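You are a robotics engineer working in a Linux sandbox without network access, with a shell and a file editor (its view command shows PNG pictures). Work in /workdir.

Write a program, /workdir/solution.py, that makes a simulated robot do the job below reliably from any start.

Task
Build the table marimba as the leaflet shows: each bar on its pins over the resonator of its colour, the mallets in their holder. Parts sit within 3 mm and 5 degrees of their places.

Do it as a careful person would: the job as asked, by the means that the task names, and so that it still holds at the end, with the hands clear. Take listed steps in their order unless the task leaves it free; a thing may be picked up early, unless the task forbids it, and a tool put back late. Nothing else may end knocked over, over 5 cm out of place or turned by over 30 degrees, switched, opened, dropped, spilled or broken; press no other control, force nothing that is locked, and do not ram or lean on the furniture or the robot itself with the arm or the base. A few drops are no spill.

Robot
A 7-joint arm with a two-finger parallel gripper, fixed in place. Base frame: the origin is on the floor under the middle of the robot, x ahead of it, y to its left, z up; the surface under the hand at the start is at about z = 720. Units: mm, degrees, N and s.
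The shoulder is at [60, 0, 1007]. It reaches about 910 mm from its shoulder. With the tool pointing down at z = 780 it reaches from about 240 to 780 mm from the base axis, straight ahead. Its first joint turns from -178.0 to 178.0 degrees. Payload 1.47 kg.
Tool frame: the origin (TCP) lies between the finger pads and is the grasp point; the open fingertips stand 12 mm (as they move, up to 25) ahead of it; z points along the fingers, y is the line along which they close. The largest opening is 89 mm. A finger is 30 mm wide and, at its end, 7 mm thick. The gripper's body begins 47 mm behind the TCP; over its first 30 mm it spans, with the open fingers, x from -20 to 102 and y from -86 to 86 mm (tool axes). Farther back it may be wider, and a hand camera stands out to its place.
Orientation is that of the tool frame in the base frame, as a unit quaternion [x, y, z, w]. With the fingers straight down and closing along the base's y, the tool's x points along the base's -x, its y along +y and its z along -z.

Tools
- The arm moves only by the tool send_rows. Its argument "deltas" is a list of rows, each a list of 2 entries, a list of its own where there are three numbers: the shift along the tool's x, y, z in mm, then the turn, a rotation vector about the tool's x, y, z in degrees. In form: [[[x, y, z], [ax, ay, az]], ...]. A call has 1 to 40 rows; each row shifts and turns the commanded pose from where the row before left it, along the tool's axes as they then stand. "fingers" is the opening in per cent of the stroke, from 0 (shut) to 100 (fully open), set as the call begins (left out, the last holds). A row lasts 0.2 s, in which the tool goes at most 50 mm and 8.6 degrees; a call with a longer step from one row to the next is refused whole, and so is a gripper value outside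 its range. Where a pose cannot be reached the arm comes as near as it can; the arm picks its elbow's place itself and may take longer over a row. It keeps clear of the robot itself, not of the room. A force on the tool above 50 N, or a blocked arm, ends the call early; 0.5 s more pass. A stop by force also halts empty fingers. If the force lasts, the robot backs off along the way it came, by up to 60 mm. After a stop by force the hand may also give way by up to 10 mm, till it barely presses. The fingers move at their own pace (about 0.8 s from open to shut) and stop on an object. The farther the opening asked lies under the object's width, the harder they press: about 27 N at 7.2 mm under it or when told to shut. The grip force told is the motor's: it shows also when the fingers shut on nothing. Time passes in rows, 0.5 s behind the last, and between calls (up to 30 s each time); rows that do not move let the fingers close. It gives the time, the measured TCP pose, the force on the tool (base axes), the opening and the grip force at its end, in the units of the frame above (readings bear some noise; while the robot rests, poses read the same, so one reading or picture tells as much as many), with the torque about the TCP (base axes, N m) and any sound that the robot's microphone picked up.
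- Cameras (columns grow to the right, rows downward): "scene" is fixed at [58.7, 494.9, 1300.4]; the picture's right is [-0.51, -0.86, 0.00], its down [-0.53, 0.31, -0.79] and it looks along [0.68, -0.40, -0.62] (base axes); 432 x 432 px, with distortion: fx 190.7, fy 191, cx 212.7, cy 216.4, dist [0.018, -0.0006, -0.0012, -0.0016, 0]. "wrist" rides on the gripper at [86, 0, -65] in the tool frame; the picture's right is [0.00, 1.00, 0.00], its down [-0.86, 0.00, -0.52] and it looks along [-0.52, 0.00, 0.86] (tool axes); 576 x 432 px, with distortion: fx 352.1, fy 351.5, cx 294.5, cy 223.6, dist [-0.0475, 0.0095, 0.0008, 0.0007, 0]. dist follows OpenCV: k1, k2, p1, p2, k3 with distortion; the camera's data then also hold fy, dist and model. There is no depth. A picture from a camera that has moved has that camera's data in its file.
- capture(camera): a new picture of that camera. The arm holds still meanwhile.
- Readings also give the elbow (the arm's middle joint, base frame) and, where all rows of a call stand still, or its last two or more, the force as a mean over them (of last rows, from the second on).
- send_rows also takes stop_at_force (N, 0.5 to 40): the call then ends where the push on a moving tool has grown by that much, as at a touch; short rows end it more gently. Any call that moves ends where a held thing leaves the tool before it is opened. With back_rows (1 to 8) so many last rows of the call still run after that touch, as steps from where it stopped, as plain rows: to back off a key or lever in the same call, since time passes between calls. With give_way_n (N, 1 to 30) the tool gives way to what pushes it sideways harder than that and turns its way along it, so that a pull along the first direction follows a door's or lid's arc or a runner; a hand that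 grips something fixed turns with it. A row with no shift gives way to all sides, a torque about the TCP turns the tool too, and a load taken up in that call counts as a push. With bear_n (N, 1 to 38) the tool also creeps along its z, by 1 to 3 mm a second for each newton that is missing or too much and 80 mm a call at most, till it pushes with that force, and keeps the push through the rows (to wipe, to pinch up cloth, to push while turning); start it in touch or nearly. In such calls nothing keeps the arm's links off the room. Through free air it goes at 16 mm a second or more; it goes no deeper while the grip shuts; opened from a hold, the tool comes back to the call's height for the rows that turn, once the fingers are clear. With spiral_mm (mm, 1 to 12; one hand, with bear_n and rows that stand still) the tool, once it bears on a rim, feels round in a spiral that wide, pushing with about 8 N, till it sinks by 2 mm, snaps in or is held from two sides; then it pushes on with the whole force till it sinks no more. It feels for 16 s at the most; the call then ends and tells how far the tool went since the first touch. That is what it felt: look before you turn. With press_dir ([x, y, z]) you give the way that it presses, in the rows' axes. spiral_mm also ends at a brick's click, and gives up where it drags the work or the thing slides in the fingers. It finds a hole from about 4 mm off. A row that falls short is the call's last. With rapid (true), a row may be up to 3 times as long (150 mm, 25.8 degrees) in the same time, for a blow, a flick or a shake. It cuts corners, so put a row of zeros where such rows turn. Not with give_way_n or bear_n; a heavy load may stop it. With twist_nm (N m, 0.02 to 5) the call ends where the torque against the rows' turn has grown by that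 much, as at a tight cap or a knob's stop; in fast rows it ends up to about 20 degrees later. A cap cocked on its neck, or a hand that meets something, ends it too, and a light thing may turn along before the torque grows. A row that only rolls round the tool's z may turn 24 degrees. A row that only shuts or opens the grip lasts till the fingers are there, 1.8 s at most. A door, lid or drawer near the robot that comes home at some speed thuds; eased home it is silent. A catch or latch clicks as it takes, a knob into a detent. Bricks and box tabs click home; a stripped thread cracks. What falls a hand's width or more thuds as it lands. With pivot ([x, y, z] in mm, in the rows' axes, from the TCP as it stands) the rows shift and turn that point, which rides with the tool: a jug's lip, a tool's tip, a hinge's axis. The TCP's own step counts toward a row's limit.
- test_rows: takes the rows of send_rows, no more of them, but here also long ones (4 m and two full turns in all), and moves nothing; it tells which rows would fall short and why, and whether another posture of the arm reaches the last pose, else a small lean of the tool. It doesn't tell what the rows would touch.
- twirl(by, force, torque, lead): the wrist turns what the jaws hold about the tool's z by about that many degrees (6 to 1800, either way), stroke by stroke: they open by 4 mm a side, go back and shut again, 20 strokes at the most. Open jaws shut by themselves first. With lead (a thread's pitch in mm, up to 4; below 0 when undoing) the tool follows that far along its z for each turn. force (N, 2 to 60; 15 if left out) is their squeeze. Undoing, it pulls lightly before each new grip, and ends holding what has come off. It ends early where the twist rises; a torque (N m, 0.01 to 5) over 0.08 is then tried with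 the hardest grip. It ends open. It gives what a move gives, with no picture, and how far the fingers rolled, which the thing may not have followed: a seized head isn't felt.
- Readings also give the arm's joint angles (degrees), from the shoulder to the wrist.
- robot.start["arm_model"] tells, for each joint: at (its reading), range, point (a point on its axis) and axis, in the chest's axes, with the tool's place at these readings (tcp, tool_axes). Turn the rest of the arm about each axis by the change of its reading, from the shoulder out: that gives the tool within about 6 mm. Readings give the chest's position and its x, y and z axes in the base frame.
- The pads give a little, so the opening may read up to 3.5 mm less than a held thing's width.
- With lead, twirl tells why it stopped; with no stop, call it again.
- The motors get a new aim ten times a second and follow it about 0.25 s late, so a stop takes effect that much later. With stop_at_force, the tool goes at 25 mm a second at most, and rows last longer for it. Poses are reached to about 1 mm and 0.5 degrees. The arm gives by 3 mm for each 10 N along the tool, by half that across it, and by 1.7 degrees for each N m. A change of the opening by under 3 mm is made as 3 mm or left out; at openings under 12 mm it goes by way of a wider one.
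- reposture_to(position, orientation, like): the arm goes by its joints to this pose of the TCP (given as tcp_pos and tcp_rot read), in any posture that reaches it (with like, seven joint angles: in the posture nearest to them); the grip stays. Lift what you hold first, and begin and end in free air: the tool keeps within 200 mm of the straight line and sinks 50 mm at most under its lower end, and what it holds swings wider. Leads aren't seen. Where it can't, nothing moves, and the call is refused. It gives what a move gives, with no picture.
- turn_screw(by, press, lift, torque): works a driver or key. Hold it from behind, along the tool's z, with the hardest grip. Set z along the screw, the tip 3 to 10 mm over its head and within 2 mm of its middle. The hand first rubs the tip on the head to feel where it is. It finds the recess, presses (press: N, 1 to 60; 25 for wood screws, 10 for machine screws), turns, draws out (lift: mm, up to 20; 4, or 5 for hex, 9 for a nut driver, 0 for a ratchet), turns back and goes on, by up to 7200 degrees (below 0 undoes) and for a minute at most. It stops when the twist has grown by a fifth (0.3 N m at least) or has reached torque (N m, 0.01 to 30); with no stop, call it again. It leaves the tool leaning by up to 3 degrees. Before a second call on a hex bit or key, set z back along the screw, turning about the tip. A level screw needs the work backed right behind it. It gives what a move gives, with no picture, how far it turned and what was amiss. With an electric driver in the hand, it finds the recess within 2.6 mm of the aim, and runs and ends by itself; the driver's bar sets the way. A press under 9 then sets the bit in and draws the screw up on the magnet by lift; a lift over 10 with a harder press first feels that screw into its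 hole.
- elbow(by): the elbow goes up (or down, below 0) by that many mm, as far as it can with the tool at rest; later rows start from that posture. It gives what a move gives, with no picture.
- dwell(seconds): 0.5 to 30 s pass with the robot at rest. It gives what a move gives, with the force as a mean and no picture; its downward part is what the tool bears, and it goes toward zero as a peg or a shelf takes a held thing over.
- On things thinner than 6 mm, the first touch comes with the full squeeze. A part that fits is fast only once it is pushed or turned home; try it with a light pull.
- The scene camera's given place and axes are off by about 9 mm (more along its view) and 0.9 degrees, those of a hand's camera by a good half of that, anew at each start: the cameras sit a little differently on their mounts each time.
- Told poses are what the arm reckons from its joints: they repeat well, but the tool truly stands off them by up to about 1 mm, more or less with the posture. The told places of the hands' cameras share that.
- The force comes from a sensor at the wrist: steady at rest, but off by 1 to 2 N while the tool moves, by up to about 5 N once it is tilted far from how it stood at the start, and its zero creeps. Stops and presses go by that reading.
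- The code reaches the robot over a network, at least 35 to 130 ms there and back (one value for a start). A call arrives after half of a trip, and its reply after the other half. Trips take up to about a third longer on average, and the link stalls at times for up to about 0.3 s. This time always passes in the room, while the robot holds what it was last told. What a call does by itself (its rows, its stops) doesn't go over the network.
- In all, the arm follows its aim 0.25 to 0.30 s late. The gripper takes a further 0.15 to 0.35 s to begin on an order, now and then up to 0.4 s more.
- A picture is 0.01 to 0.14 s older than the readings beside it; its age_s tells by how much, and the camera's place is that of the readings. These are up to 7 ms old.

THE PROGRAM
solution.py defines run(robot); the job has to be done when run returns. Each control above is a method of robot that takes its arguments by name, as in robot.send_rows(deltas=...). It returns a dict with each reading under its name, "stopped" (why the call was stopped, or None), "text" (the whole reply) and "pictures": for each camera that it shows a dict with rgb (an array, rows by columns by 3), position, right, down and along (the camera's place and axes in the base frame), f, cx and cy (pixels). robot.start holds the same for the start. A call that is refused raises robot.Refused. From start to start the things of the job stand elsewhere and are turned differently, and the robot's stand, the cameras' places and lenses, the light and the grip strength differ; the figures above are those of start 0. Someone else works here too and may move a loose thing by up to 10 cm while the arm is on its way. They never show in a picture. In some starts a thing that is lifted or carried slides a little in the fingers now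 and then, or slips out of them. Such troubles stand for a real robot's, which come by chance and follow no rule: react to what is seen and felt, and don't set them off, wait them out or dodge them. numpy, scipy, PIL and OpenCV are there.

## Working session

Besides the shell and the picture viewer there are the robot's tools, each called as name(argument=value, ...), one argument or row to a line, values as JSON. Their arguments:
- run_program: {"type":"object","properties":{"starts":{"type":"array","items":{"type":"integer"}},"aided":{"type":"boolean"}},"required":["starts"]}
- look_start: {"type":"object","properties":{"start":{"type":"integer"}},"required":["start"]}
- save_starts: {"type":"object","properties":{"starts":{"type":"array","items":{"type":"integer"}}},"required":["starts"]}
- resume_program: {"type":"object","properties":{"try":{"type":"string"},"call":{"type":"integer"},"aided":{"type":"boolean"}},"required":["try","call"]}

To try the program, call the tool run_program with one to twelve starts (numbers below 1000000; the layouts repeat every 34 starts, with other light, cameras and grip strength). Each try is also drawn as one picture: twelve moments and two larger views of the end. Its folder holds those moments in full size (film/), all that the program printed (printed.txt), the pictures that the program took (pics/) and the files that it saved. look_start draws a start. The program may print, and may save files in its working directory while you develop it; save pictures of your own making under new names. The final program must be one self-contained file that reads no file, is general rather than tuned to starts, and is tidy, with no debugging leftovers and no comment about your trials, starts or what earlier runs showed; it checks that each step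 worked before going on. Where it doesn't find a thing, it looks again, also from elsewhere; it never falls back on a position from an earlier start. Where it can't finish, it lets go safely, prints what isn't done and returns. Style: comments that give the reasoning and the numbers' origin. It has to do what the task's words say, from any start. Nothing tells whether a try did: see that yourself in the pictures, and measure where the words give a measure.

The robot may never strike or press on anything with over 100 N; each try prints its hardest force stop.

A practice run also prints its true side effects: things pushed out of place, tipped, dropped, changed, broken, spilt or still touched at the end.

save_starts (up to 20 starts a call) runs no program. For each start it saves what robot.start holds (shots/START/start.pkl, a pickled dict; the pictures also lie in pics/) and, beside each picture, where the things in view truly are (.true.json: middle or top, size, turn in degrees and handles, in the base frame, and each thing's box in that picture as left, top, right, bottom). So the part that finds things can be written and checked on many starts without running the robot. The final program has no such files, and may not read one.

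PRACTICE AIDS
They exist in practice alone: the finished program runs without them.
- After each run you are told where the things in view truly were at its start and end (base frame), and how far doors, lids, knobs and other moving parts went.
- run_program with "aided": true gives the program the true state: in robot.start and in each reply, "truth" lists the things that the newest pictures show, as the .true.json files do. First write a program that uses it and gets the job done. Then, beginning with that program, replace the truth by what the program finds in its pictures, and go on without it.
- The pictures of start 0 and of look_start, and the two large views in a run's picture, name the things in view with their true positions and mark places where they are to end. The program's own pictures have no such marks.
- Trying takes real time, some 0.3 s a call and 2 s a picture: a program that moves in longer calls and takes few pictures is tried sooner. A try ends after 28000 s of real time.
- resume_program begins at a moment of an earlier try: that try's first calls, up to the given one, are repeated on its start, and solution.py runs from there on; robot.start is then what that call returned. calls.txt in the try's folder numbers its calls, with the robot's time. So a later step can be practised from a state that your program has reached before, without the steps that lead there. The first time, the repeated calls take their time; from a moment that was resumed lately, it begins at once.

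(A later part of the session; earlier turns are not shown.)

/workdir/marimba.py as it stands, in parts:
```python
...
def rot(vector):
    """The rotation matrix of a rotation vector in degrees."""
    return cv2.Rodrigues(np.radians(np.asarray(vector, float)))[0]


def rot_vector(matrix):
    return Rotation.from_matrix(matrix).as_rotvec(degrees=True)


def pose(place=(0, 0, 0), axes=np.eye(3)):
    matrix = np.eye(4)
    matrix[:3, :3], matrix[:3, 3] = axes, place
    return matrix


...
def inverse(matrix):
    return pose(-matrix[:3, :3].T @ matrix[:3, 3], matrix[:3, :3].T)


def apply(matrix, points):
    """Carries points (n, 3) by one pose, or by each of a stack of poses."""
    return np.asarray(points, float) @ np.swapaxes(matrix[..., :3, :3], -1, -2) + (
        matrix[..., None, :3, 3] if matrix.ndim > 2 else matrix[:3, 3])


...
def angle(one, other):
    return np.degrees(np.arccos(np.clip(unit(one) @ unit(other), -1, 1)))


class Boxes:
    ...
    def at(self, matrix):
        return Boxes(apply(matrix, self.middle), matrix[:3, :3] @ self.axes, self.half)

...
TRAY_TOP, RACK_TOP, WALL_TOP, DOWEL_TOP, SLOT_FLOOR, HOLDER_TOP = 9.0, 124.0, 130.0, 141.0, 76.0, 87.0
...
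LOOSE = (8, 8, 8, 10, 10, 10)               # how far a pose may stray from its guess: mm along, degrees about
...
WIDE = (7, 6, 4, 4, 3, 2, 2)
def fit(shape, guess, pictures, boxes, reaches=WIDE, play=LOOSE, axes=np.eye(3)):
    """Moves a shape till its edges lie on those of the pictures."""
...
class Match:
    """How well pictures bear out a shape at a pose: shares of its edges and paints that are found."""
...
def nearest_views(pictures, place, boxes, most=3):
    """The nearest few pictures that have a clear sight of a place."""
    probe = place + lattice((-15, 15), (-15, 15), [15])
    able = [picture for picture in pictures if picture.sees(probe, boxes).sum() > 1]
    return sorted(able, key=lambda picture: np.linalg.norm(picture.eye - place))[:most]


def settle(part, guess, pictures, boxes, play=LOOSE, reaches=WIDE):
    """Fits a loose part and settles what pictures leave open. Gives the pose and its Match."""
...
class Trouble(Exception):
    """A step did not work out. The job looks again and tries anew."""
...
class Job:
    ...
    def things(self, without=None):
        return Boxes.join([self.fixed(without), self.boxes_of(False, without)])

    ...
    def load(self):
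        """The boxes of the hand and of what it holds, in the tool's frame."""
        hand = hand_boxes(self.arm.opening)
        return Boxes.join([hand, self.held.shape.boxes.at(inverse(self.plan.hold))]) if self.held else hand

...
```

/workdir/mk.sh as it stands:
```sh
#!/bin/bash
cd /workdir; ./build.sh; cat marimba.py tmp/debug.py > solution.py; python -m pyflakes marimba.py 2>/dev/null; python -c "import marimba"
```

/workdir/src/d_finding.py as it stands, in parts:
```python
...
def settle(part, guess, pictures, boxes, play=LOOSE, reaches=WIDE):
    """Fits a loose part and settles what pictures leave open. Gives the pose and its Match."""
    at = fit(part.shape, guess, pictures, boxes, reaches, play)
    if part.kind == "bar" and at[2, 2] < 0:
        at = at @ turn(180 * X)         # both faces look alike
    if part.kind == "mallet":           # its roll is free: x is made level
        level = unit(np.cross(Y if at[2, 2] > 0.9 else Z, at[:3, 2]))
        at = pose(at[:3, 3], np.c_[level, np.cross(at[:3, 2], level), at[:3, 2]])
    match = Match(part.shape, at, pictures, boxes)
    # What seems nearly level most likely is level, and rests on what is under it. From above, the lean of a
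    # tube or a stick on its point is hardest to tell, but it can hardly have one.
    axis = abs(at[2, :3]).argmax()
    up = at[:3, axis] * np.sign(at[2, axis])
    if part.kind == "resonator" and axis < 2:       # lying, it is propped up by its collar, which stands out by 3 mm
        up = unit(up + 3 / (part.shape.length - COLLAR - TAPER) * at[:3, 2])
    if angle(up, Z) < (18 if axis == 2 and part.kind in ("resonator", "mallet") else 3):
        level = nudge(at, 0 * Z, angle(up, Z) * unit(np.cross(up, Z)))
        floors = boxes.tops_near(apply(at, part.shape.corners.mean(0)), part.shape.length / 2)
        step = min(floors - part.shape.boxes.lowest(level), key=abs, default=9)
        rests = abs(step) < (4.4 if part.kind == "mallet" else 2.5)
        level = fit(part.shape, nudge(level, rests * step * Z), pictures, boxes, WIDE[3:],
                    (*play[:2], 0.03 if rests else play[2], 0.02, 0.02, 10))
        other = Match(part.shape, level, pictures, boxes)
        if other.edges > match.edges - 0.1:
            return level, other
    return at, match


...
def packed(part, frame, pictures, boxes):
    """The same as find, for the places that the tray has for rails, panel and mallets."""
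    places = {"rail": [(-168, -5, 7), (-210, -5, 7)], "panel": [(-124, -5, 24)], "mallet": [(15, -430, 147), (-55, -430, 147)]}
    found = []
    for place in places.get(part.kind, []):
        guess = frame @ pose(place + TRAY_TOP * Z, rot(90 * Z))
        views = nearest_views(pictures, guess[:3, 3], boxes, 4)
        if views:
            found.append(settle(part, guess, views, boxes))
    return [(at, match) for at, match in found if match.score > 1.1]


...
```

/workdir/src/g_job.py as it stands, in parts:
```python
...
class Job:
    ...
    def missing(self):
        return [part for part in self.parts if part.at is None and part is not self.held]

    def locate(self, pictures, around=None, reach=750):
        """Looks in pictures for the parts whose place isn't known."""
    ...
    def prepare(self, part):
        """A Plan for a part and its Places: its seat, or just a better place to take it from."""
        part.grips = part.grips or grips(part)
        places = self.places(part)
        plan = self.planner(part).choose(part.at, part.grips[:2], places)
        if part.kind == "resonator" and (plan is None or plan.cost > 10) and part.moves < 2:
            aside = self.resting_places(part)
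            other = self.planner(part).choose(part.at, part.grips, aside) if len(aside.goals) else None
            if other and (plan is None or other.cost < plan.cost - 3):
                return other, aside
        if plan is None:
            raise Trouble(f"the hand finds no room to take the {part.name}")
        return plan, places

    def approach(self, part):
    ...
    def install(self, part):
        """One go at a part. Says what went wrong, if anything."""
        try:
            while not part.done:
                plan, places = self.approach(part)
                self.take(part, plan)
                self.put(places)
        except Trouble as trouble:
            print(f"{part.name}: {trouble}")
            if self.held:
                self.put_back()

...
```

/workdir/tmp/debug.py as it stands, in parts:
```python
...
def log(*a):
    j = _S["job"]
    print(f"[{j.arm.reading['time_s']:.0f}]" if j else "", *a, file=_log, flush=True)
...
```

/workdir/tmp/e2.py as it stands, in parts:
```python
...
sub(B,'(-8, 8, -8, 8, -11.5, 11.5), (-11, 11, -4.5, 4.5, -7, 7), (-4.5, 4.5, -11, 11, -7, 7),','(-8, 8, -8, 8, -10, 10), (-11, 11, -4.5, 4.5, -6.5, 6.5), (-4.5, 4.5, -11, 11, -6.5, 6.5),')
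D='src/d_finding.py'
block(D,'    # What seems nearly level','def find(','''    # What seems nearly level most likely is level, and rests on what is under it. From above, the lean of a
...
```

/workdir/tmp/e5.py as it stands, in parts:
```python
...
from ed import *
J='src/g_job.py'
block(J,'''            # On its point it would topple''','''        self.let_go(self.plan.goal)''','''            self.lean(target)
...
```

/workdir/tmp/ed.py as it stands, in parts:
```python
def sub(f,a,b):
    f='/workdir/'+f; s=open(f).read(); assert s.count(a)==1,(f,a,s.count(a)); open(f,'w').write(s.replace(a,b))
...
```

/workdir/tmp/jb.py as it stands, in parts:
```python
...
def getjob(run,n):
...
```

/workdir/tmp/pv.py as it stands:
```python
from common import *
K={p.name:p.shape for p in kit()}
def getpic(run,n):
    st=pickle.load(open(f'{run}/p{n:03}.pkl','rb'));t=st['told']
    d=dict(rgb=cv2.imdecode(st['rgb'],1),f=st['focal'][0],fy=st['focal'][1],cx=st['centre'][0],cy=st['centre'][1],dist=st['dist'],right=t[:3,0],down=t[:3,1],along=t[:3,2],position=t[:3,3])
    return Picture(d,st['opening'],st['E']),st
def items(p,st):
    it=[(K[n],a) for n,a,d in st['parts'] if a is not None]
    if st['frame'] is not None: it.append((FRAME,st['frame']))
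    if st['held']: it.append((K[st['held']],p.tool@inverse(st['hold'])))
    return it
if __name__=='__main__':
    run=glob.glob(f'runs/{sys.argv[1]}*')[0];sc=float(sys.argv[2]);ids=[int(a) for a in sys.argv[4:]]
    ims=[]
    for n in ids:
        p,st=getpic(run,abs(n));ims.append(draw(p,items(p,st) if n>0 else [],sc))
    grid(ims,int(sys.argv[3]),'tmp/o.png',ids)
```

```bash
cd /workdir && cat tmp/debug.py tmp/jb.py tmp/lg.sh tmp/res.py; ls runs; du -sh runs; df -h . | tail -1
```

```text
# ---- debugging
import time as _time, pickle as _pickle, traceback as _tb
np.set_printoptions(precision=2, suppress=True, linewidth=200)
_log = open("log.txt", "w")
_S = dict(n=0, job=None, t=_time.process_time())
def log(*a):
    j = _S["job"]
    print(f"[{j.arm.reading['time_s']:.0f}]" if j else "", *a, file=_log, flush=True)
def _wrap(cls, name, after):
    f = getattr(cls, name)
    def g(self, *a, **k):
        try:
            r = f(self, *a, **k)
        except Trouble as e:
            log("  !", name, e); raise
        after(self, r, *a, **k)
        return r
    setattr(cls, name, g)
def _d(a, b): return np.concatenate(difference(a, b))
def _init(self, r, *a): _S["job"] = self
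_wrap(Job, "__init__", _init)
def _look(self, p):
    _S["n"] += 1
    st = dict(rgb=cv2.imencode(".png", p.rgb.astype(np.uint8))[1], told=p.told, focal=p.focal, centre=p.centre, dist=p.dist, opening=self.arm.opening, E=self.mount_error,
              aim=self.arm.aim, frame=self.frame, leaflet=self.leaflet, parts=[(q.name, q.at, q.done) for q in self.parts], held=self.held and self.held.name, hold=self.plan and self.plan.hold, goal=self.plan and self.plan.goal)
    _pickle.dump(st, open(f"p{_S['n']:03}.pkl", "wb"))
    log("  pic", _S["n"], "lag", _d(self.arm.aim, p.tool), "q", self.arm.joints.round())
_wrap(Job, "look", _look)
_wrap(Job, "find_the_frame", lambda s, r: log("frame", s.frame[:3, 3], rot_vector(s.frame[:3, :3]), "E", _d(np.eye(4), s.mount_error), "leaflet", s.leaflet is not None and s.leaflet[:3, 3]))
_wrap(Job, "locate", lambda s, r, *a: log("  located; missing", [p.name for p in s.missing()]))
def _prep(s, r, part):
    p = r[0]
    log(part.name.upper(), part.at[:3, 3].round(), f"cost {p.cost:.1f} w{p.width:.0f}/{p.opening:.0f} tilt {tilts(p.path[0]):.0f}/{tilts(p.goal @ p.hold):.0f} drop {p.drop:.0f} final {r[1].final}", "hold", p.hold[:3, 3])
_wrap(Job, "prepare", _prep)
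_wrap(Job, "approach", lambda s, r, part: log("  approach: moved", _d(s.arm.aim, r[0].path[3])))
_wrap(Job, "take", lambda s, r, *a: log("  took: width", s.arm.opening, s.arm.reading["grasp_force"], "F", s.arm.reading["force"]))
def _send(s, r, rows, **k):
    _S["sends"] = _S.get("sends", 0) + 1
    if r and "by as much as was asked" not in r: log("  stop:", r[:18] if "by as much as was asked" in r else r[:150], "F", s.reading["force"], "T", s.reading["torque"], "w", s.opening)
    t = s.reading["text"]
    for w in ("sound", "heard", "short"):
        if w in t and not r: log("  text:", t[max(0, t.index(w) - 60):t.index(w) + 100].replace("\n", " "))
_wrap(Arm, "send", _send)
def _swing(s, r, target, joints):
    if not r or abs(s.joints - joints).max() > 25: log("  swing", r, s.reading["stopped"], joints.round(), s.joints.round())
_wrap(Arm, "swing", _swing)
_wrap(Job, "lower", lambda s, r, target: log("  lowered", _d(target, s.arm.tool), "F", s.arm.reading["force"], "T", s.arm.reading["torque"]))
_wrap(Arm, "press", lambda s, r, t, **k: log("  PRESS", k, s.tool[:3, 3], "F", s.reading["force"]))
_wrap(Job, "work_in", lambda s, r, target, search: r or log("  NOT IN", _d(target, s.arm.tool)))
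_si = Job.start_in
def _start(self, target):
    n = _S.get("sends", 0); r = _si(self, target)
    log("  start_in" if _S["sends"] - n == 2 else "  RUBBED", _S["sends"] - n - 2, r is not None and _d(target, r), "W", self.arm.wrench.ravel())
    return r
Job.start_in = _start
_sh = Job.sight_held
def _sight(self):
    h = self.plan.hold; r = _sh(self)
    m = Match(self.held.shape, r[0].tool @ inverse(self.plan.hold), [r[0]], self.things(), within=1.5)
    log("  held: change", _d(inverse(h), inverse(self.plan.hold)), f"edges {m.edges:.2f} paint {m.paint:.2f} n {m.count}")
    return r
Job.sight_held = _sight
_tf = Job.track_frame
def _track(self, pictures):
    f = self.frame; r = _tf(self, pictures)
    if self.frame is f or apart(f, self.frame)[0] > 1.0: log("  FRAME", len(pictures), _d(f, self.frame)[[0, 1, 5]], "total", _d(self.tray, self.frame)[[0, 1, 5]])
    return r
Job.track_frame = _track
def _sits(s, r, part, pictures):
    seat = s.seat_near(part, part.at); m = Match(part.shape, part.at, pictures, s.things(part), within=1.5)
    log("  sits" if r else "  NOT SITTING", part.name, len(pictures), f"edges {m.edges:.2f} n {m.count}", _d(seat, part.at))
_wrap(Job, "sits", _sits)
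for _n in ("travel", "put", "line_up", "look_for"): _wrap(Job, _n, lambda *a, **k: None)
_run = run
def run(robot):
    try:
        _run(robot)
    except Exception:
        log(_tb.format_exc()); print(_tb.format_exc()[-600:])
    log("cpu", round(_time.process_time() - _S["t"]), "pictures", _S["n"])
from pv import *
import re
class Fake:
    Refused=Exception
    def __init__(s,st): s.start=st
def getjob(run,n):
    run=glob.glob(f'/workdir/runs/{run}*')[0];start=int(re.search(r'start(\d+)',run).group(1))
    p,st=getpic(run,n);first=pickle.load(open(f'{run}/p010.pkl','rb'))
    j=Job(Fake(pickle.load(open(f'/workdir/shots/{start%34}/start.pkl','rb'))))
    j.mount_error,j.frame,j.tray,j.leaflet=st['E'],st['frame'],first['frame'],st['leaflet']
    pool=list(j.parts)
    for name,at,done in st['parts']:
        q=[a for a in pool if a.name==name][0];pool.remove(q);q.at,q.done=at,done
    j.overview=[getpic(run,k)[0] for k in range(1,10)]
    for v in j.overview: v.camera=v.told@st['E']
    j.arm.aim=st['aim'];j.p={q.name:q for q in j.parts}
    return j,p,st
#!/bin/bash
# brief log: only what is unusual
for r in "$@"; do for d in /workdir/runs/$r*; do echo "== $(basename $d) $(tail -1 $d/log.txt)"
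sed 's/  */ /g' $d/log.txt | awk '/ cost /{cur=$0; shown=0; if ($0 ~ /final False/ || $0 !~ /drop 0/ || $0 !~ /cost [0-5]\./) {sub(/ hold.*/,""); print; shown=1}; next} /PRESS|RUBBED|NOT |! (put|take|approach|find)|FRAME|stop:|text:|swing|Error|missing \[.+\]/{ if(!shown && cur!=""){c=cur; sub(/ hold.*/,"",c); print c; shown=1}; print}' | cut -c1-${W:-125} | head -${N:-40}; done; done
"""res.py RUN PIC [extra.py]: solution.py that resumes just before that picture, with the Job's state of then."""
import sys,pickle,glob,os,re,numpy as np
run=glob.glob(f'/workdir/runs/{sys.argv[1]}*')[0];n=int(sys.argv[2]);start=re.search(r'start(\d+)',run).group(1)
calls=[l.split() for l in open(run+'/calls.txt') if l.strip() and l.split()[0].isdigit()]
caps=[int(c[0]) for c in calls if c[-1]=='capture']
st=pickle.load(open(f'{run}/p{n:03}.pkl','rb'));first=pickle.load(open(f'{run}/p010.pkl','rb'))
S=pickle.load(open(f'/workdir/shots/{int(start)%34}/start.pkl','rb'))
L=lambda a:None if a is None else np.asarray(a).tolist()
state=dict(model={k:L(v) if not isinstance(v,str) else v for k,v in S['arm_model'].items()},chest=L(S['chest position']),E=L(st['E']),frame=L(st['frame']),tray=L(first['frame']),leaflet=L(st['leaflet']),parts=[(a,L(b),c) for a,b,c in st['parts']],aim=L(st['aim']))
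os.system('/workdir/mk.sh')
open('/workdir/solution.py','a').write(f'''
_ST={state!r}
_A=lambda a: None if a is None else np.array(a)
def _resumed(self):
    self.mount_error,self.frame,self.tray,self.leaflet=(_A(_ST[k]) for k in ("E","frame","tray","leaflet"))
    pool=list(self.parts)
    for name,at,done in _ST["parts"]:
        part=[p for p in pool if p.name==name][0];pool.remove(part);part.at,part.done=_A(at),done
    self.arm.aim=_A(_ST["aim"])
Job.find_the_frame=_resumed
_loc=Job.locate
Job.locate=lambda s,pics,*a: pics and _loc(s,pics,*a)
_laf=Job.look_at_frame;_inst=Job.install;_sts=Job.sits
def _inst2(s,part):
    if not part.done: Job.look_at_frame=_laf;Job.sits=_sts
    return _inst(s,part)
Job.install=_inst2;Job.look_at_frame=lambda s:[];Job.sits=lambda *a:True
_run2=run
def run(robot):
    robot.start["arm_model"]=_ST["model"];robot.start["chest position"]=_ST["chest"]
    _run2(robot)
'''+(open(sys.argv[3]).read() if len(sys.argv)>3 else ''))
print(os.path.basename(run),'call',caps[n-1]-1)
002_start1
004_start16
005_start21
006_start0
007_start11
007_start15
007_start17
007_start20
007_start23
007_start27
007_start29
007_start3
007_start30
007_start32
007_start5
007_start8
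008_start20
009_start20
010_start20
011_start20
012_start20
013_start20
013_start25
013_start3
014_start20
014_start26
014_start3
015_start26
016_start26
017_start26
018_start26
867M	runs
/dev/vda        252G  2.4G   79G   3% /
```

```bash
cd /workdir && export OMP_NUM_THREADS=1 OPENBLAS_NUM_THREADS=1 && grep -n "PURPLE BAR" -A12 runs/014_start20/log.txt | head -40 | cut -c1-200; cat > tmp/t20.py <<'EOF'
from jb import *
for n in (70,71):
    j,p,st=getjob('014_start20',n)
    q=j.p['purple bar']
    print(n, None if q.at is None else (q.at[:3,3], rot_vector(q.at[:3,:3]), apply(inverse(j.tray),q.at[:3,3])), j.tray[:3,3], rot_vector(j.tray[:3,:3]))
EOF
cd tmp && python t20.py; python pv.py 014_start20 2 1 70
```

```text
187:[554] PURPLE BAR [379. 331. 726.] cost 8.0 w28/42 tilt 0/0 drop 0 final True hold [ 0.    0.   28.94]
188-[559]   pic 70 lag [ 0.76  0.05 -0.38 -0.05  0.18 -0.03] q [ 36.  10.  10. 129.  -3.  41. -43.]
189-[559]   ! prepare the hand finds no room to take the purple bar
190-[559]   ! approach the hand finds no room to take the purple bar
191-[562]   pic 71 lag [ 0.75 -0.32 -0.09  0.22  0.11  0.02] q [ 19. -11.  -1. 125. -14.  40. -36.]
192-[565]   pic 72 lag [ 0.95  0.06  0.28 -0.06 -0.08 -0.17] q [   1.    4.  -13.  104.   25.   73. -157.]
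193-[570]   pic 73 lag [ 1.08  0.32  0.09  0.07  0.01 -0.12] q [-19. -10.  -1. 120.  14.  45.  34.]
194-[570]   sits red bar 3 edges 0.97 n 302 [ 2.03 -0.04  0.01 -0.    0.02 -0.09]
195-[570]   sits orange bar 3 edges 0.97 n 318 [ 1.18  0.78 -0.02  0.01  0.01 -0.27]
196-[570]   sits yellow bar 3 edges 0.97 n 299 [ 0.78  0.45 -0.04 -0.01  0.03  0.13]
197-[570]   sits green bar 3 edges 0.98 n 321 [ 0.79  0.47 -0.04  0.    0.01  0.12]
198-[570]   sits teal bar 3 edges 0.98 n 317 [ 1.36  0.12 -0.04 -0.    0.02 -0.32]
199-[570]   sits blue bar 3 edges 0.97 n 247 [ 0.25 -0.09  0.    0.    0.   -0.2 ]
70 (array([378.72, 330.66, 726.38]), array([-0.  ,  0.  , 91.15]), array([-246.69,  315.83,    6.21])) [625.25  14.7  719.89] [ 0.02  0.03 -0.03]
71 (array([378.17, 329.38, 724.12]), array([-1.2 , -0.4 , 91.13]), array([-247.24,  314.56,    3.96])) [625.25  14.7  719.89] [ 0.02  0.03 -0.03]Traceback (most recent call last):
  File "/workdir/tmp/pv.py", line 13, in <module>
    run=glob.glob(f'runs/{sys.argv[1]}*')[0];sc=float(sys.argv[2]);ids=[int(a) for a in sys.argv[4:]]
        ~~~~~~~~~~~~~~~~~~~~~~~~~~~~~~~~~^^^
IndexError: list index out of range
```

View /workdir/tmp/o.png

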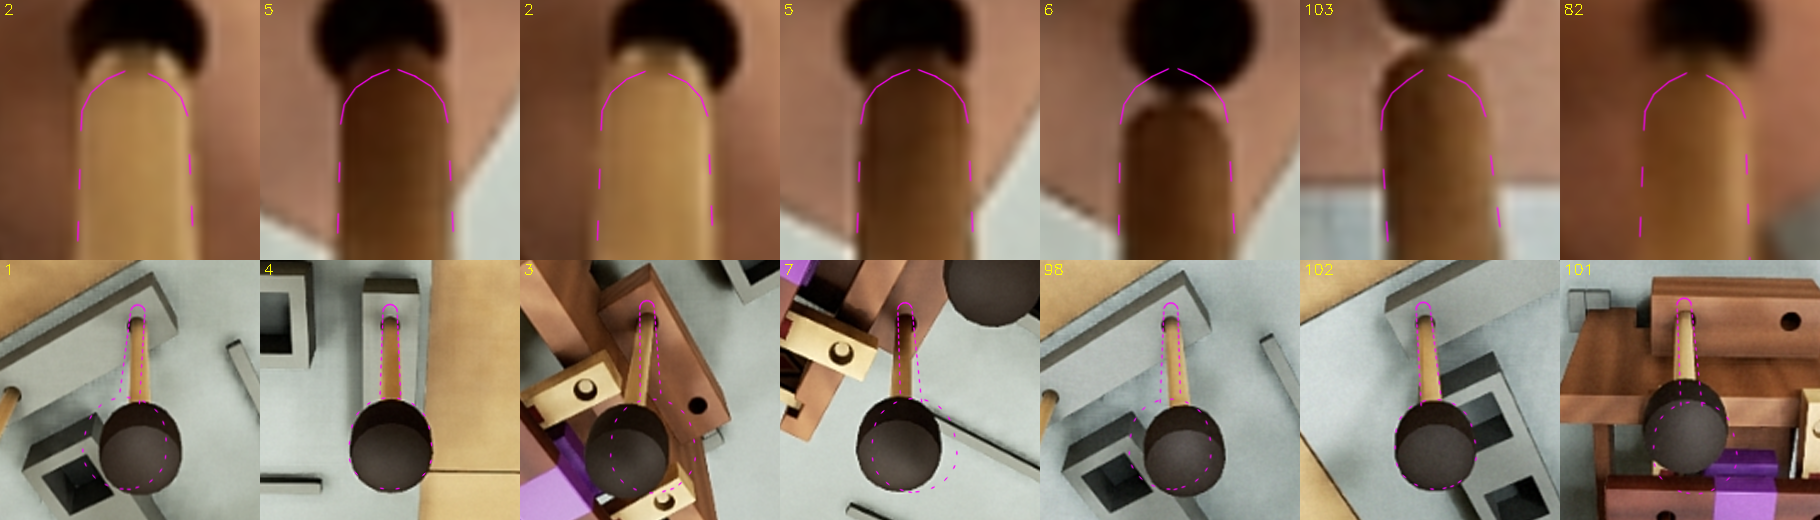

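```bash
cd /workdir && export OMP_NUM_THREADS=1 OPENBLAS_NUM_THREADS=1 && python tmp/pv.py 014_start20 1.6 2 70 -70
```

```text
(no output)
```

View /workdir/tmp/o.png

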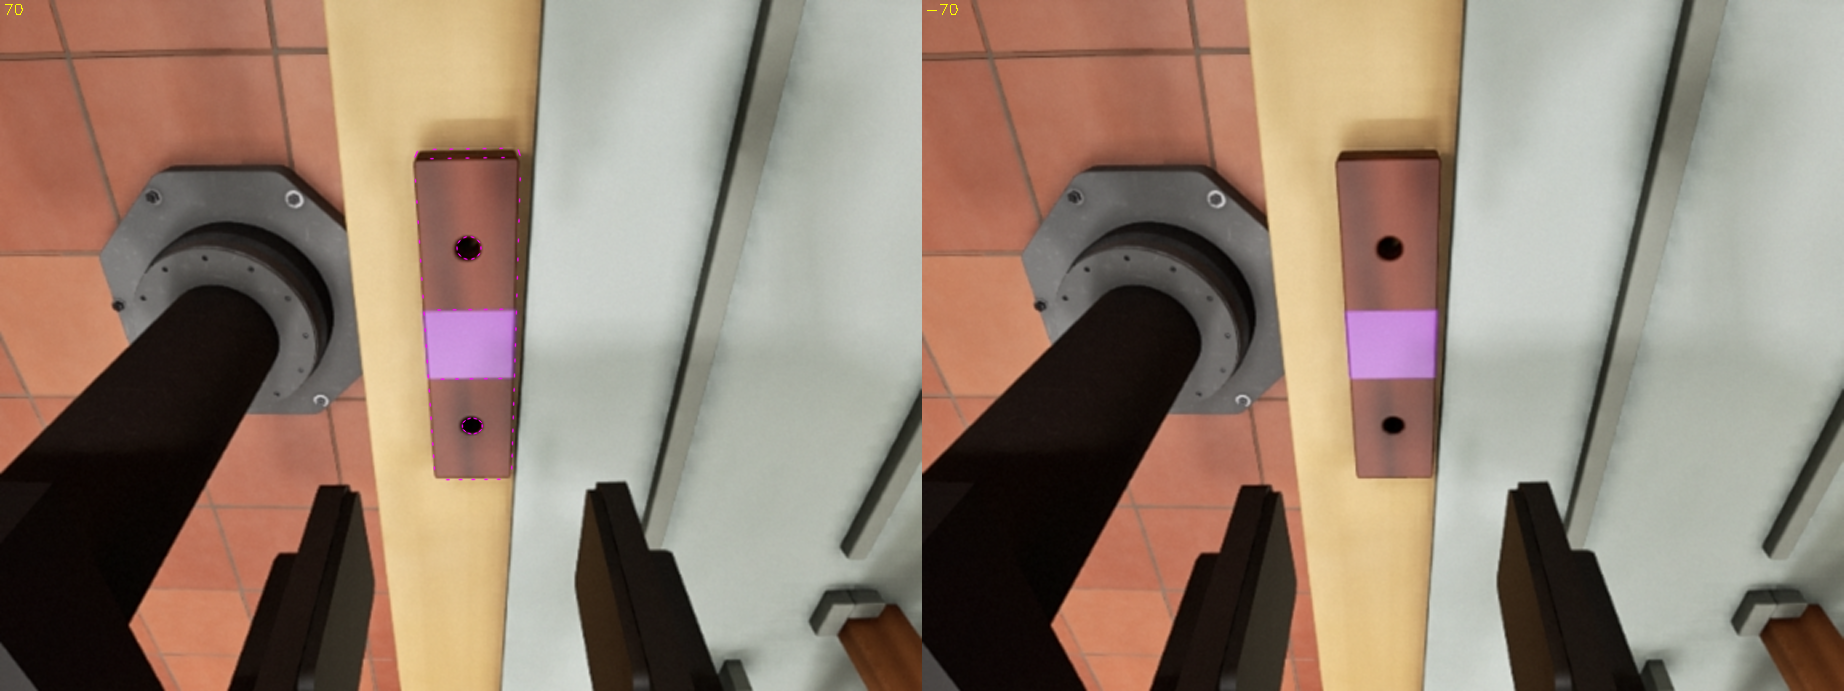

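```bash
cd /workdir && export OMP_NUM_THREADS=1 OPENBLAS_NUM_THREADS=1 && cat > tmp/t20.py <<'EOF'
from jb import *
import json
j,p,st=getjob('014_start20',70)
q=j.p['purple bar']
boxes=j.things(q)
print(Match(q.shape,q.at,[p],boxes).edges, Match(q.shape,q.at,[p],boxes).count)
for play,reaches in (((5, 5, 0.3, 0.7, 0.7, 6),WIDE),(LOOSE,(12,9)+WIDE)):
    at,m=settle(q,q.at,[p],boxes,play,reaches); print(at[:3,3],rot_vector(at[:3,:3]),m.edges,m.score)
    at=fit(q.shape,q.at,[p],boxes,reaches,play); print('  raw',at[:3,3],rot_vector(at[:3,:3]),Match(q.shape,at,[p],boxes).edges)
for f in glob.glob('/workdir/shots/20/pics/*.true.json'):
    for t in json.load(open(f)) if isinstance(json.load(open(f)),list) else json.load(open(f))['things']:
        if 'bar' in str(t.get('name')): print(t)
EOF
python tmp/t20.py | cut -c1-200
```

```text
0.7252747252747253 87
[378.21 330.3  726.37] [ 0.   -0.   90.92] 0.7472527472527473 1.1472527472527472
  raw [378.2  330.33 726.16] [ 0.47 -0.51 90.91] 0.8351648351648352
[378.17 329.38 724.12] [-1.2  -0.4  91.13] 0.8837209302325582 1.2837209302325583
  raw [378.17 329.38 724.12] [-1.2  -0.4  91.13] 0.8837209302325582
{'name': 'red marimba bar', 'centre': [493.0, -300.0, 742.0], 'size': [28.0, 172.0, 12.0], 'yaw': -90.0, 'tilt': 0, 'foot_top_z': [736.0, 748.0], 'box': [-7, 119, 42, 230]}
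{'name': 'orange marimba bar', 'centre': [516.0, 245.0, 742.0], 'size': [28.0, 162.0, 12.0], 'yaw': -80.0, 'tilt': 0, 'foot_top_z': [736.0, 748.0], 'box': [467, 96, 511, 237]}
{'name': 'yellow marimba bar', 'centre': [509.0, 327.0, 742.0], 'size': [28.0, 152.0, 12.0], 'yaw': -84.0, 'tilt': 0, 'foot_top_z': [736.0, 748.0], 'box': [529, 93, 598, 228]}
{'name': 'green marimba bar', 'centre': [493.0, -245.0, 742.0], 'size': [28.0, 143.0, 12.0], 'yaw': -90.0, 'tilt': 0, 'foot_top_z': [736.0, 748.0], 'box': [0, 91, 80, 219]}
{'name': 'teal marimba bar', 'centre': [478.0, 472.0, 736.0], 'size': [28.0, 133.0, 12.0], 'yaw': 155.0, 'tilt': 12, 'foot_top_z': [720.0, 752.0]}
{'name': 'blue marimba bar', 'centre': [527.0, -348.0, 742.0], 'size': [28.0, 124.0, 12.0], 'yaw': 89.0, 'tilt': 6, 'foot_top_z': [729.0, 754.0], 'box': [-7, 206, 4, 239]}
{'name': 'purple marimba bar', 'centre': [378.0, 331.0, 726.0], 'size': [28.0, 114.0, 12.0], 'yaw': -179.0, 'tilt': 0, 'foot_top_z': [720.0, 732.0], 'box': [537, 16, 595, 53]}
{'name': 'red marimba bar', 'centre': [493.0, -300.0, 742.0], 'size': [28.0, 172.0, 12.0], 'yaw': -90.0, 'tilt': 0, 'foot_top_z': [736.0, 748.0], 'box': [218, 238, 254, 267]}
{'name': 'orange marimba bar', 'centre': [516.0, 245.0, 742.0], 'size': [28.0, 162.0, 12.0], 'yaw': -80.0, 'tilt': 0, 'foot_top_z': [736.0, 748.0], 'box': [147, 187, 171, 202]}
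{'name': 'yellow marimba bar', 'centre': [509.0, 327.0, 742.0], 'size': [28.0, 152.0, 12.0], 'yaw': -84.0, 'tilt': 0, 'foot_top_z': [736.0, 748.0], 'box': [138, 182, 164, 196]}
{'name': 'green marimba bar', 'centre': [493.0, -245.0, 742.0], 'size': [28.0, 143.0, 12.0], 'yaw': -90.0, 'tilt': 0, 'foot_top_z': [736.0, 748.0], 'box': [209, 232, 241, 257]}
{'name': 'teal marimba bar', 'centre': [478.0, 472.0, 736.0], 'size': [28.0, 133.0, 12.0], 'yaw': 155.0, 'tilt': 12, 'foot_top_z': [720.0, 752.0], 'box': [131, 178, 137, 187]}
{'name': 'blue marimba bar', 'centre': [527.0, -348.0, 742.0], 'size': [28.0, 124.0, 12.0], 'yaw': 89.0, 'tilt': 6, 'foot_top_z': [729.0, 754.0], 'box': [238, 241, 267, 267]}
{'name': 'purple marimba bar', 'centre': [378.0, 331.0, 726.0], 'size': [28.0, 114.0, 12.0], 'yaw': -179.0, 'tilt': 0, 'foot_top_z': [720.0, 732.0], 'box': [121, 194, 137, 206]}
```

```bash
cd /workdir && for r in runs/0{07,08,09,10,11,12,13}_start20; do echo $r; grep -n "PURPLE BAR" -A7 $r/log.txt | head -9 | cut -c1-170; done
```

```text
runs/007_start20
runs/008_start20
runs/009_start20
runs/010_start20
runs/011_start20
runs/012_start20
206:[606] PURPLE BAR [380. 333. 726.] cost 7.7 w28/42 tilt 0/0 drop 0 final True hold [ 0.    0.   28.94]
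207-[611]   pic 65 lag [ 0.64 -0.56 -0.71  0.    0.19 -0.06] q [ 44.  10.   2. 129.  -0.  41. -45.]
208-[611]   approach: moved [-2.3  -2.44 -0.   -0.    0.   -0.41]
209-[619]   took: width 28.0 25.8 F [-0.3, -0.1, -0.4]
210-[624]   pic 66 lag [ 1.54 -0.17 -0.11 -0.02 -0.03 -0.07] q [-11.  23.  -1.  94.   0.  64. -12.]
211-[624]   held: change [ 0.29  0.13  0.17 -0.01 -0.08  0.21] edges 0.88 paint 0.83 n 70
212-[624]   line True [ -2.42   0.78 -30.52] [ 0.03 -0.06  0.22] frame [-0.43  0.49  0.2  -0.05]
213-[629]   lowered [ 0.87  0.04  0.07 -0.15  0.06 -0.2 ] F [-0.3, -0.1, 0.4] T [-0.02, -0.01, -0.01]
runs/013_start20grep: runs/007_start20/log.txt: No such file or directory
grep: runs/009_start20/log.txt: No such file or directory
grep: runs/011_start20/log.txt: No such file or directory
```

```bash
cd /workdir && export OMP_NUM_THREADS=1 OPENBLAS_NUM_THREADS=1 && cat > tmp/e1.py <<'EOF'
import sys; sys.path.insert(0,'tmp')
from ed import *
sub('src/d_finding.py','''        if other.edges > match.edges - 0.1:
''','''        if other.edges > match.edges - (0.25 if rests else 0.1):
''')
sub('src/g_job.py','''        if plan is None:
            raise Trouble(f"the hand finds no room to take the {part.name}")
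''','''        if plan is None:
            part.at = None      # it is measured anew before the next go
            raise Trouble(f"the hand finds no room to take the {part.name}")
''')
sub('src/g_job.py','''    except Trouble as trouble:
        print("Stopped:", trouble)
''','''    except Exception as trouble:        # whatever the cause, the hand must not be left holding a part
        print("Stopped:", trouble)
''')
EOF
python tmp/e1.py; cat tmp/ed.py | head -20; cat >> tmp/debug.py <<'EOF'
_b = Job.build
def _build(self):
    try: _b(self)
    except Trouble: raise
    except Exception: log("Error", _tb.format_exc()); raise
Job.build = _build
EOF
./mk.sh && python tmp/t20.py | head -5 | cut -c1-200
cat > tmp/t21.py <<'EOF'
from jb import *
for run in ('014_start26','014_start3','014_start20'):
    j,p,st=getjob(run,10)
    for q in j.parts: q.at=None
    j.locate(j.overview)
    print(run,[q.name for q in j.missing()],[(apply(inverse(j.tray),q.at[:3,3]).round(1),angle(q.at[:3,2],Z).round(1)) for q in j.parts if q.kind=='mallet'])
EOF
python tmp/t21.py
```

```text
def sub(f,a,b):
    f='/workdir/'+f; s=open(f).read(); assert s.count(a)==1,(f,a,s.count(a)); open(f,'w').write(s.replace(a,b))
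def block(f,a,b,new):
    f='/workdir/'+f; s=open(f).read(); assert s.count(a)==1,(f,a,s.count(a)); i=s.index(a); j=s.index(b,i+1) if b else len(s); open(f,'w').write(s[:i]+new+s[j:])
0.7252747252747253 87
[378.21 330.3  726.37] [ 0.   -0.   90.92] 0.7472527472527473 1.1472527472527472
  raw [378.2  330.33 726.16] [ 0.47 -0.51 90.91] 0.8351648351648352
[378.21 330.3  726.37] [ 0.   -0.   90.92] 0.7472527472527473 1.1472527472527472
  raw [378.17 329.38 724.12] [-1.2  -0.4  91.13] 0.8837209302325582
014_start26 [] [(array([  15.1, -430. ,  156.1]), np.float64(0.0)), (array([ -57.2, -427.2,  156.2]), np.float64(1.6))]
014_start3 [] [(array([  15.3, -429.6,  156.2]), np.float64(0.0)), (array([ -57.5, -426.7,  156.2]), np.float64(1.5))]Traceback (most recent call last):
  File "/workdir/tmp/t21.py", line 6, in <module>
    print(run,[q.name for q in j.missing()],[(apply(inverse(j.tray),q.at[:3,3]).round(1),angle(q.at[:3,2],Z).round(1)) for q in j.parts if q.kind=='mallet'])
                                                                    ~~~~^^^^^^
TypeError: 'NoneType' object is not subscriptable
```

```bash
cd /workdir && export OMP_NUM_THREADS=1 OPENBLAS_NUM_THREADS=1 && cat > tmp/t21.py <<'EOF'
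from jb import *
for run in ('014_start20','013_start25','013_start3','013_start20'):
    j,p,st=getjob(run,10)
    for q in j.parts: q.at=None
    m=[q for q in j.parts if q.kind=='mallet'][0]
    for place in [(15, -430, 147), (-55, -430, 147)]:
        guess = j.tray @ pose(place + TRAY_TOP * Z, rot(90 * Z))
        views = nearest_views(j.overview, guess[:3, 3], j.things(), 4)
        at,match=settle(m,guess,views,j.things())
        print(run,len(views),apply(inverse(j.tray),at[:3,3]).round(1),angle(at[:3,2],Z).round(1),match.edges,match.paint,match.count)
    j.locate(j.overview)
    print(run,[q.name for q in j.missing()])
EOF
python tmp/t21.py; grep -h mallet shots/20/pics/*.true.json | head -3; python - <<'EOF'
import json,glob
for f in glob.glob('/workdir/shots/20/pics/*scene*.true.json'):
    d=json.load(open(f))
    for t in d:
        if 'mallet' in t['name']: print(t)
EOF
```

```text
014_start20 2 [  14.9 -429.8  156.5] 0.0 0.9333333333333333 1.0 56
014_start20 2 [ -56.7 -427.1  156.5] 0.0 0.7222222222222222 0.8759765625 68
014_start20 ['mallet']
013_start25 2 [  15.2 -430.2  156.8] 9.1 0.9016393442622951 1.0 57
013_start25 2 [ -56.7 -427.   156.8] 0.0 0.6119402985074627 0.93896484375 63
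013_start25 []
013_start3 2 [  15.3 -429.5  156.1] 0.0 0.9333333333333333 0.988818359375 56
013_start3 2 [ -57.1 -426.7  156.1] 0.0 0.7066666666666667 0.8551432291666666 71
013_start3 ['mallet']
013_start20 2 [  15.  -429.9  156.1] 0.0 0.9166666666666666 1.0 56
013_start20 2 [ -57.1 -427.2  155.5] 1.6 0.9285714285714286 1.0 66
013_start20 []Traceback (most recent call last):
  File "<stdin>", line 5, in <module>
TypeError: string indices must be integers, not 'str'
```

```bash
cd /workdir && export OMP_NUM_THREADS=1 OPENBLAS_NUM_THREADS=1 && cat > tmp/e1.py <<'EOF'
import sys; sys.path.insert(0,'tmp')
from ed import *
sub('src/d_finding.py','''        if other.edges > match.edges - (0.25 if rests else 0.1):
''','''        if other.edges > match.edges - 0.1 or (rests and step > 1 and axis == 2 and part.kind == "bar"):
''')
EOF
cat > tmp/e1.py <<'EOF'
import sys; sys.path.insert(0,'tmp')
from ed import *
sub('src/d_finding.py','''        if other.edges > match.edges - (0.25 if rests else 0.1):
''','''        sunk = rests and step > 1 and part.kind != "mallet"         # no fit, however good, puts it into the floor
        if other.edges > match.edges - 0.1 or sunk:
''')
sub('src/d_finding.py','''            found.append(settle(part, guess, views, boxes))
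''','''            found.append(settle(part, guess, views, boxes, (4, 4, 1, 1, 1, 5) if part.kind == "mallet" else LOOSE))
''')
EOF
python tmp/e1.py; ./mk.sh; sed -i 's/settle(m,guess,views,j.things())/settle(m,guess,views,j.things(),(4,4,1,1,1,5))/' tmp/t21.py; python tmp/t21.py;python tmp/t20.py | head -5 | cut -c1-200
```

```text
014_start20 2 [  14.9 -429.8  156.5] 0.0 0.9333333333333333 1.0 56
014_start20 2 [ -57.  -427.1  156.2] 1.4 0.9285714285714286 1.0 66
014_start20 []
013_start25 2 [  15.1 -430.2  156.4] 0.8 0.803030303030303 0.9217427571614584 62
013_start25 2 [ -57.1 -427.4  156.1] 1.8 0.8 1.0 66
013_start25 []
013_start3 2 [  15.3 -429.5  156.1] 0.0 0.9333333333333333 0.988818359375 56
013_start3 2 [ -57.4 -426.7  155.9] 1.5 0.9315068493150684 1.0 69
013_start3 []
013_start20 2 [  15.  -429.9  156.1] 0.0 0.9166666666666666 1.0 56
013_start20 2 [ -57.  -427.2  155.8] 1.5 0.9142857142857143 1.0 66
013_start20 []
0.7252747252747253 87
[378.21 330.3  726.37] [ 0.   -0.   90.92] 0.7472527472527473 1.1472527472527472
  raw [378.2  330.33 726.16] [ 0.47 -0.51 90.91] 0.8351648351648352
[378.21 330.3  726.37] [ 0.   -0.   90.92] 0.7472527472527473 1.1472527472527472
  raw [378.17 329.38 724.12] [-1.2  -0.4  91.13] 0.8837209302325582
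```

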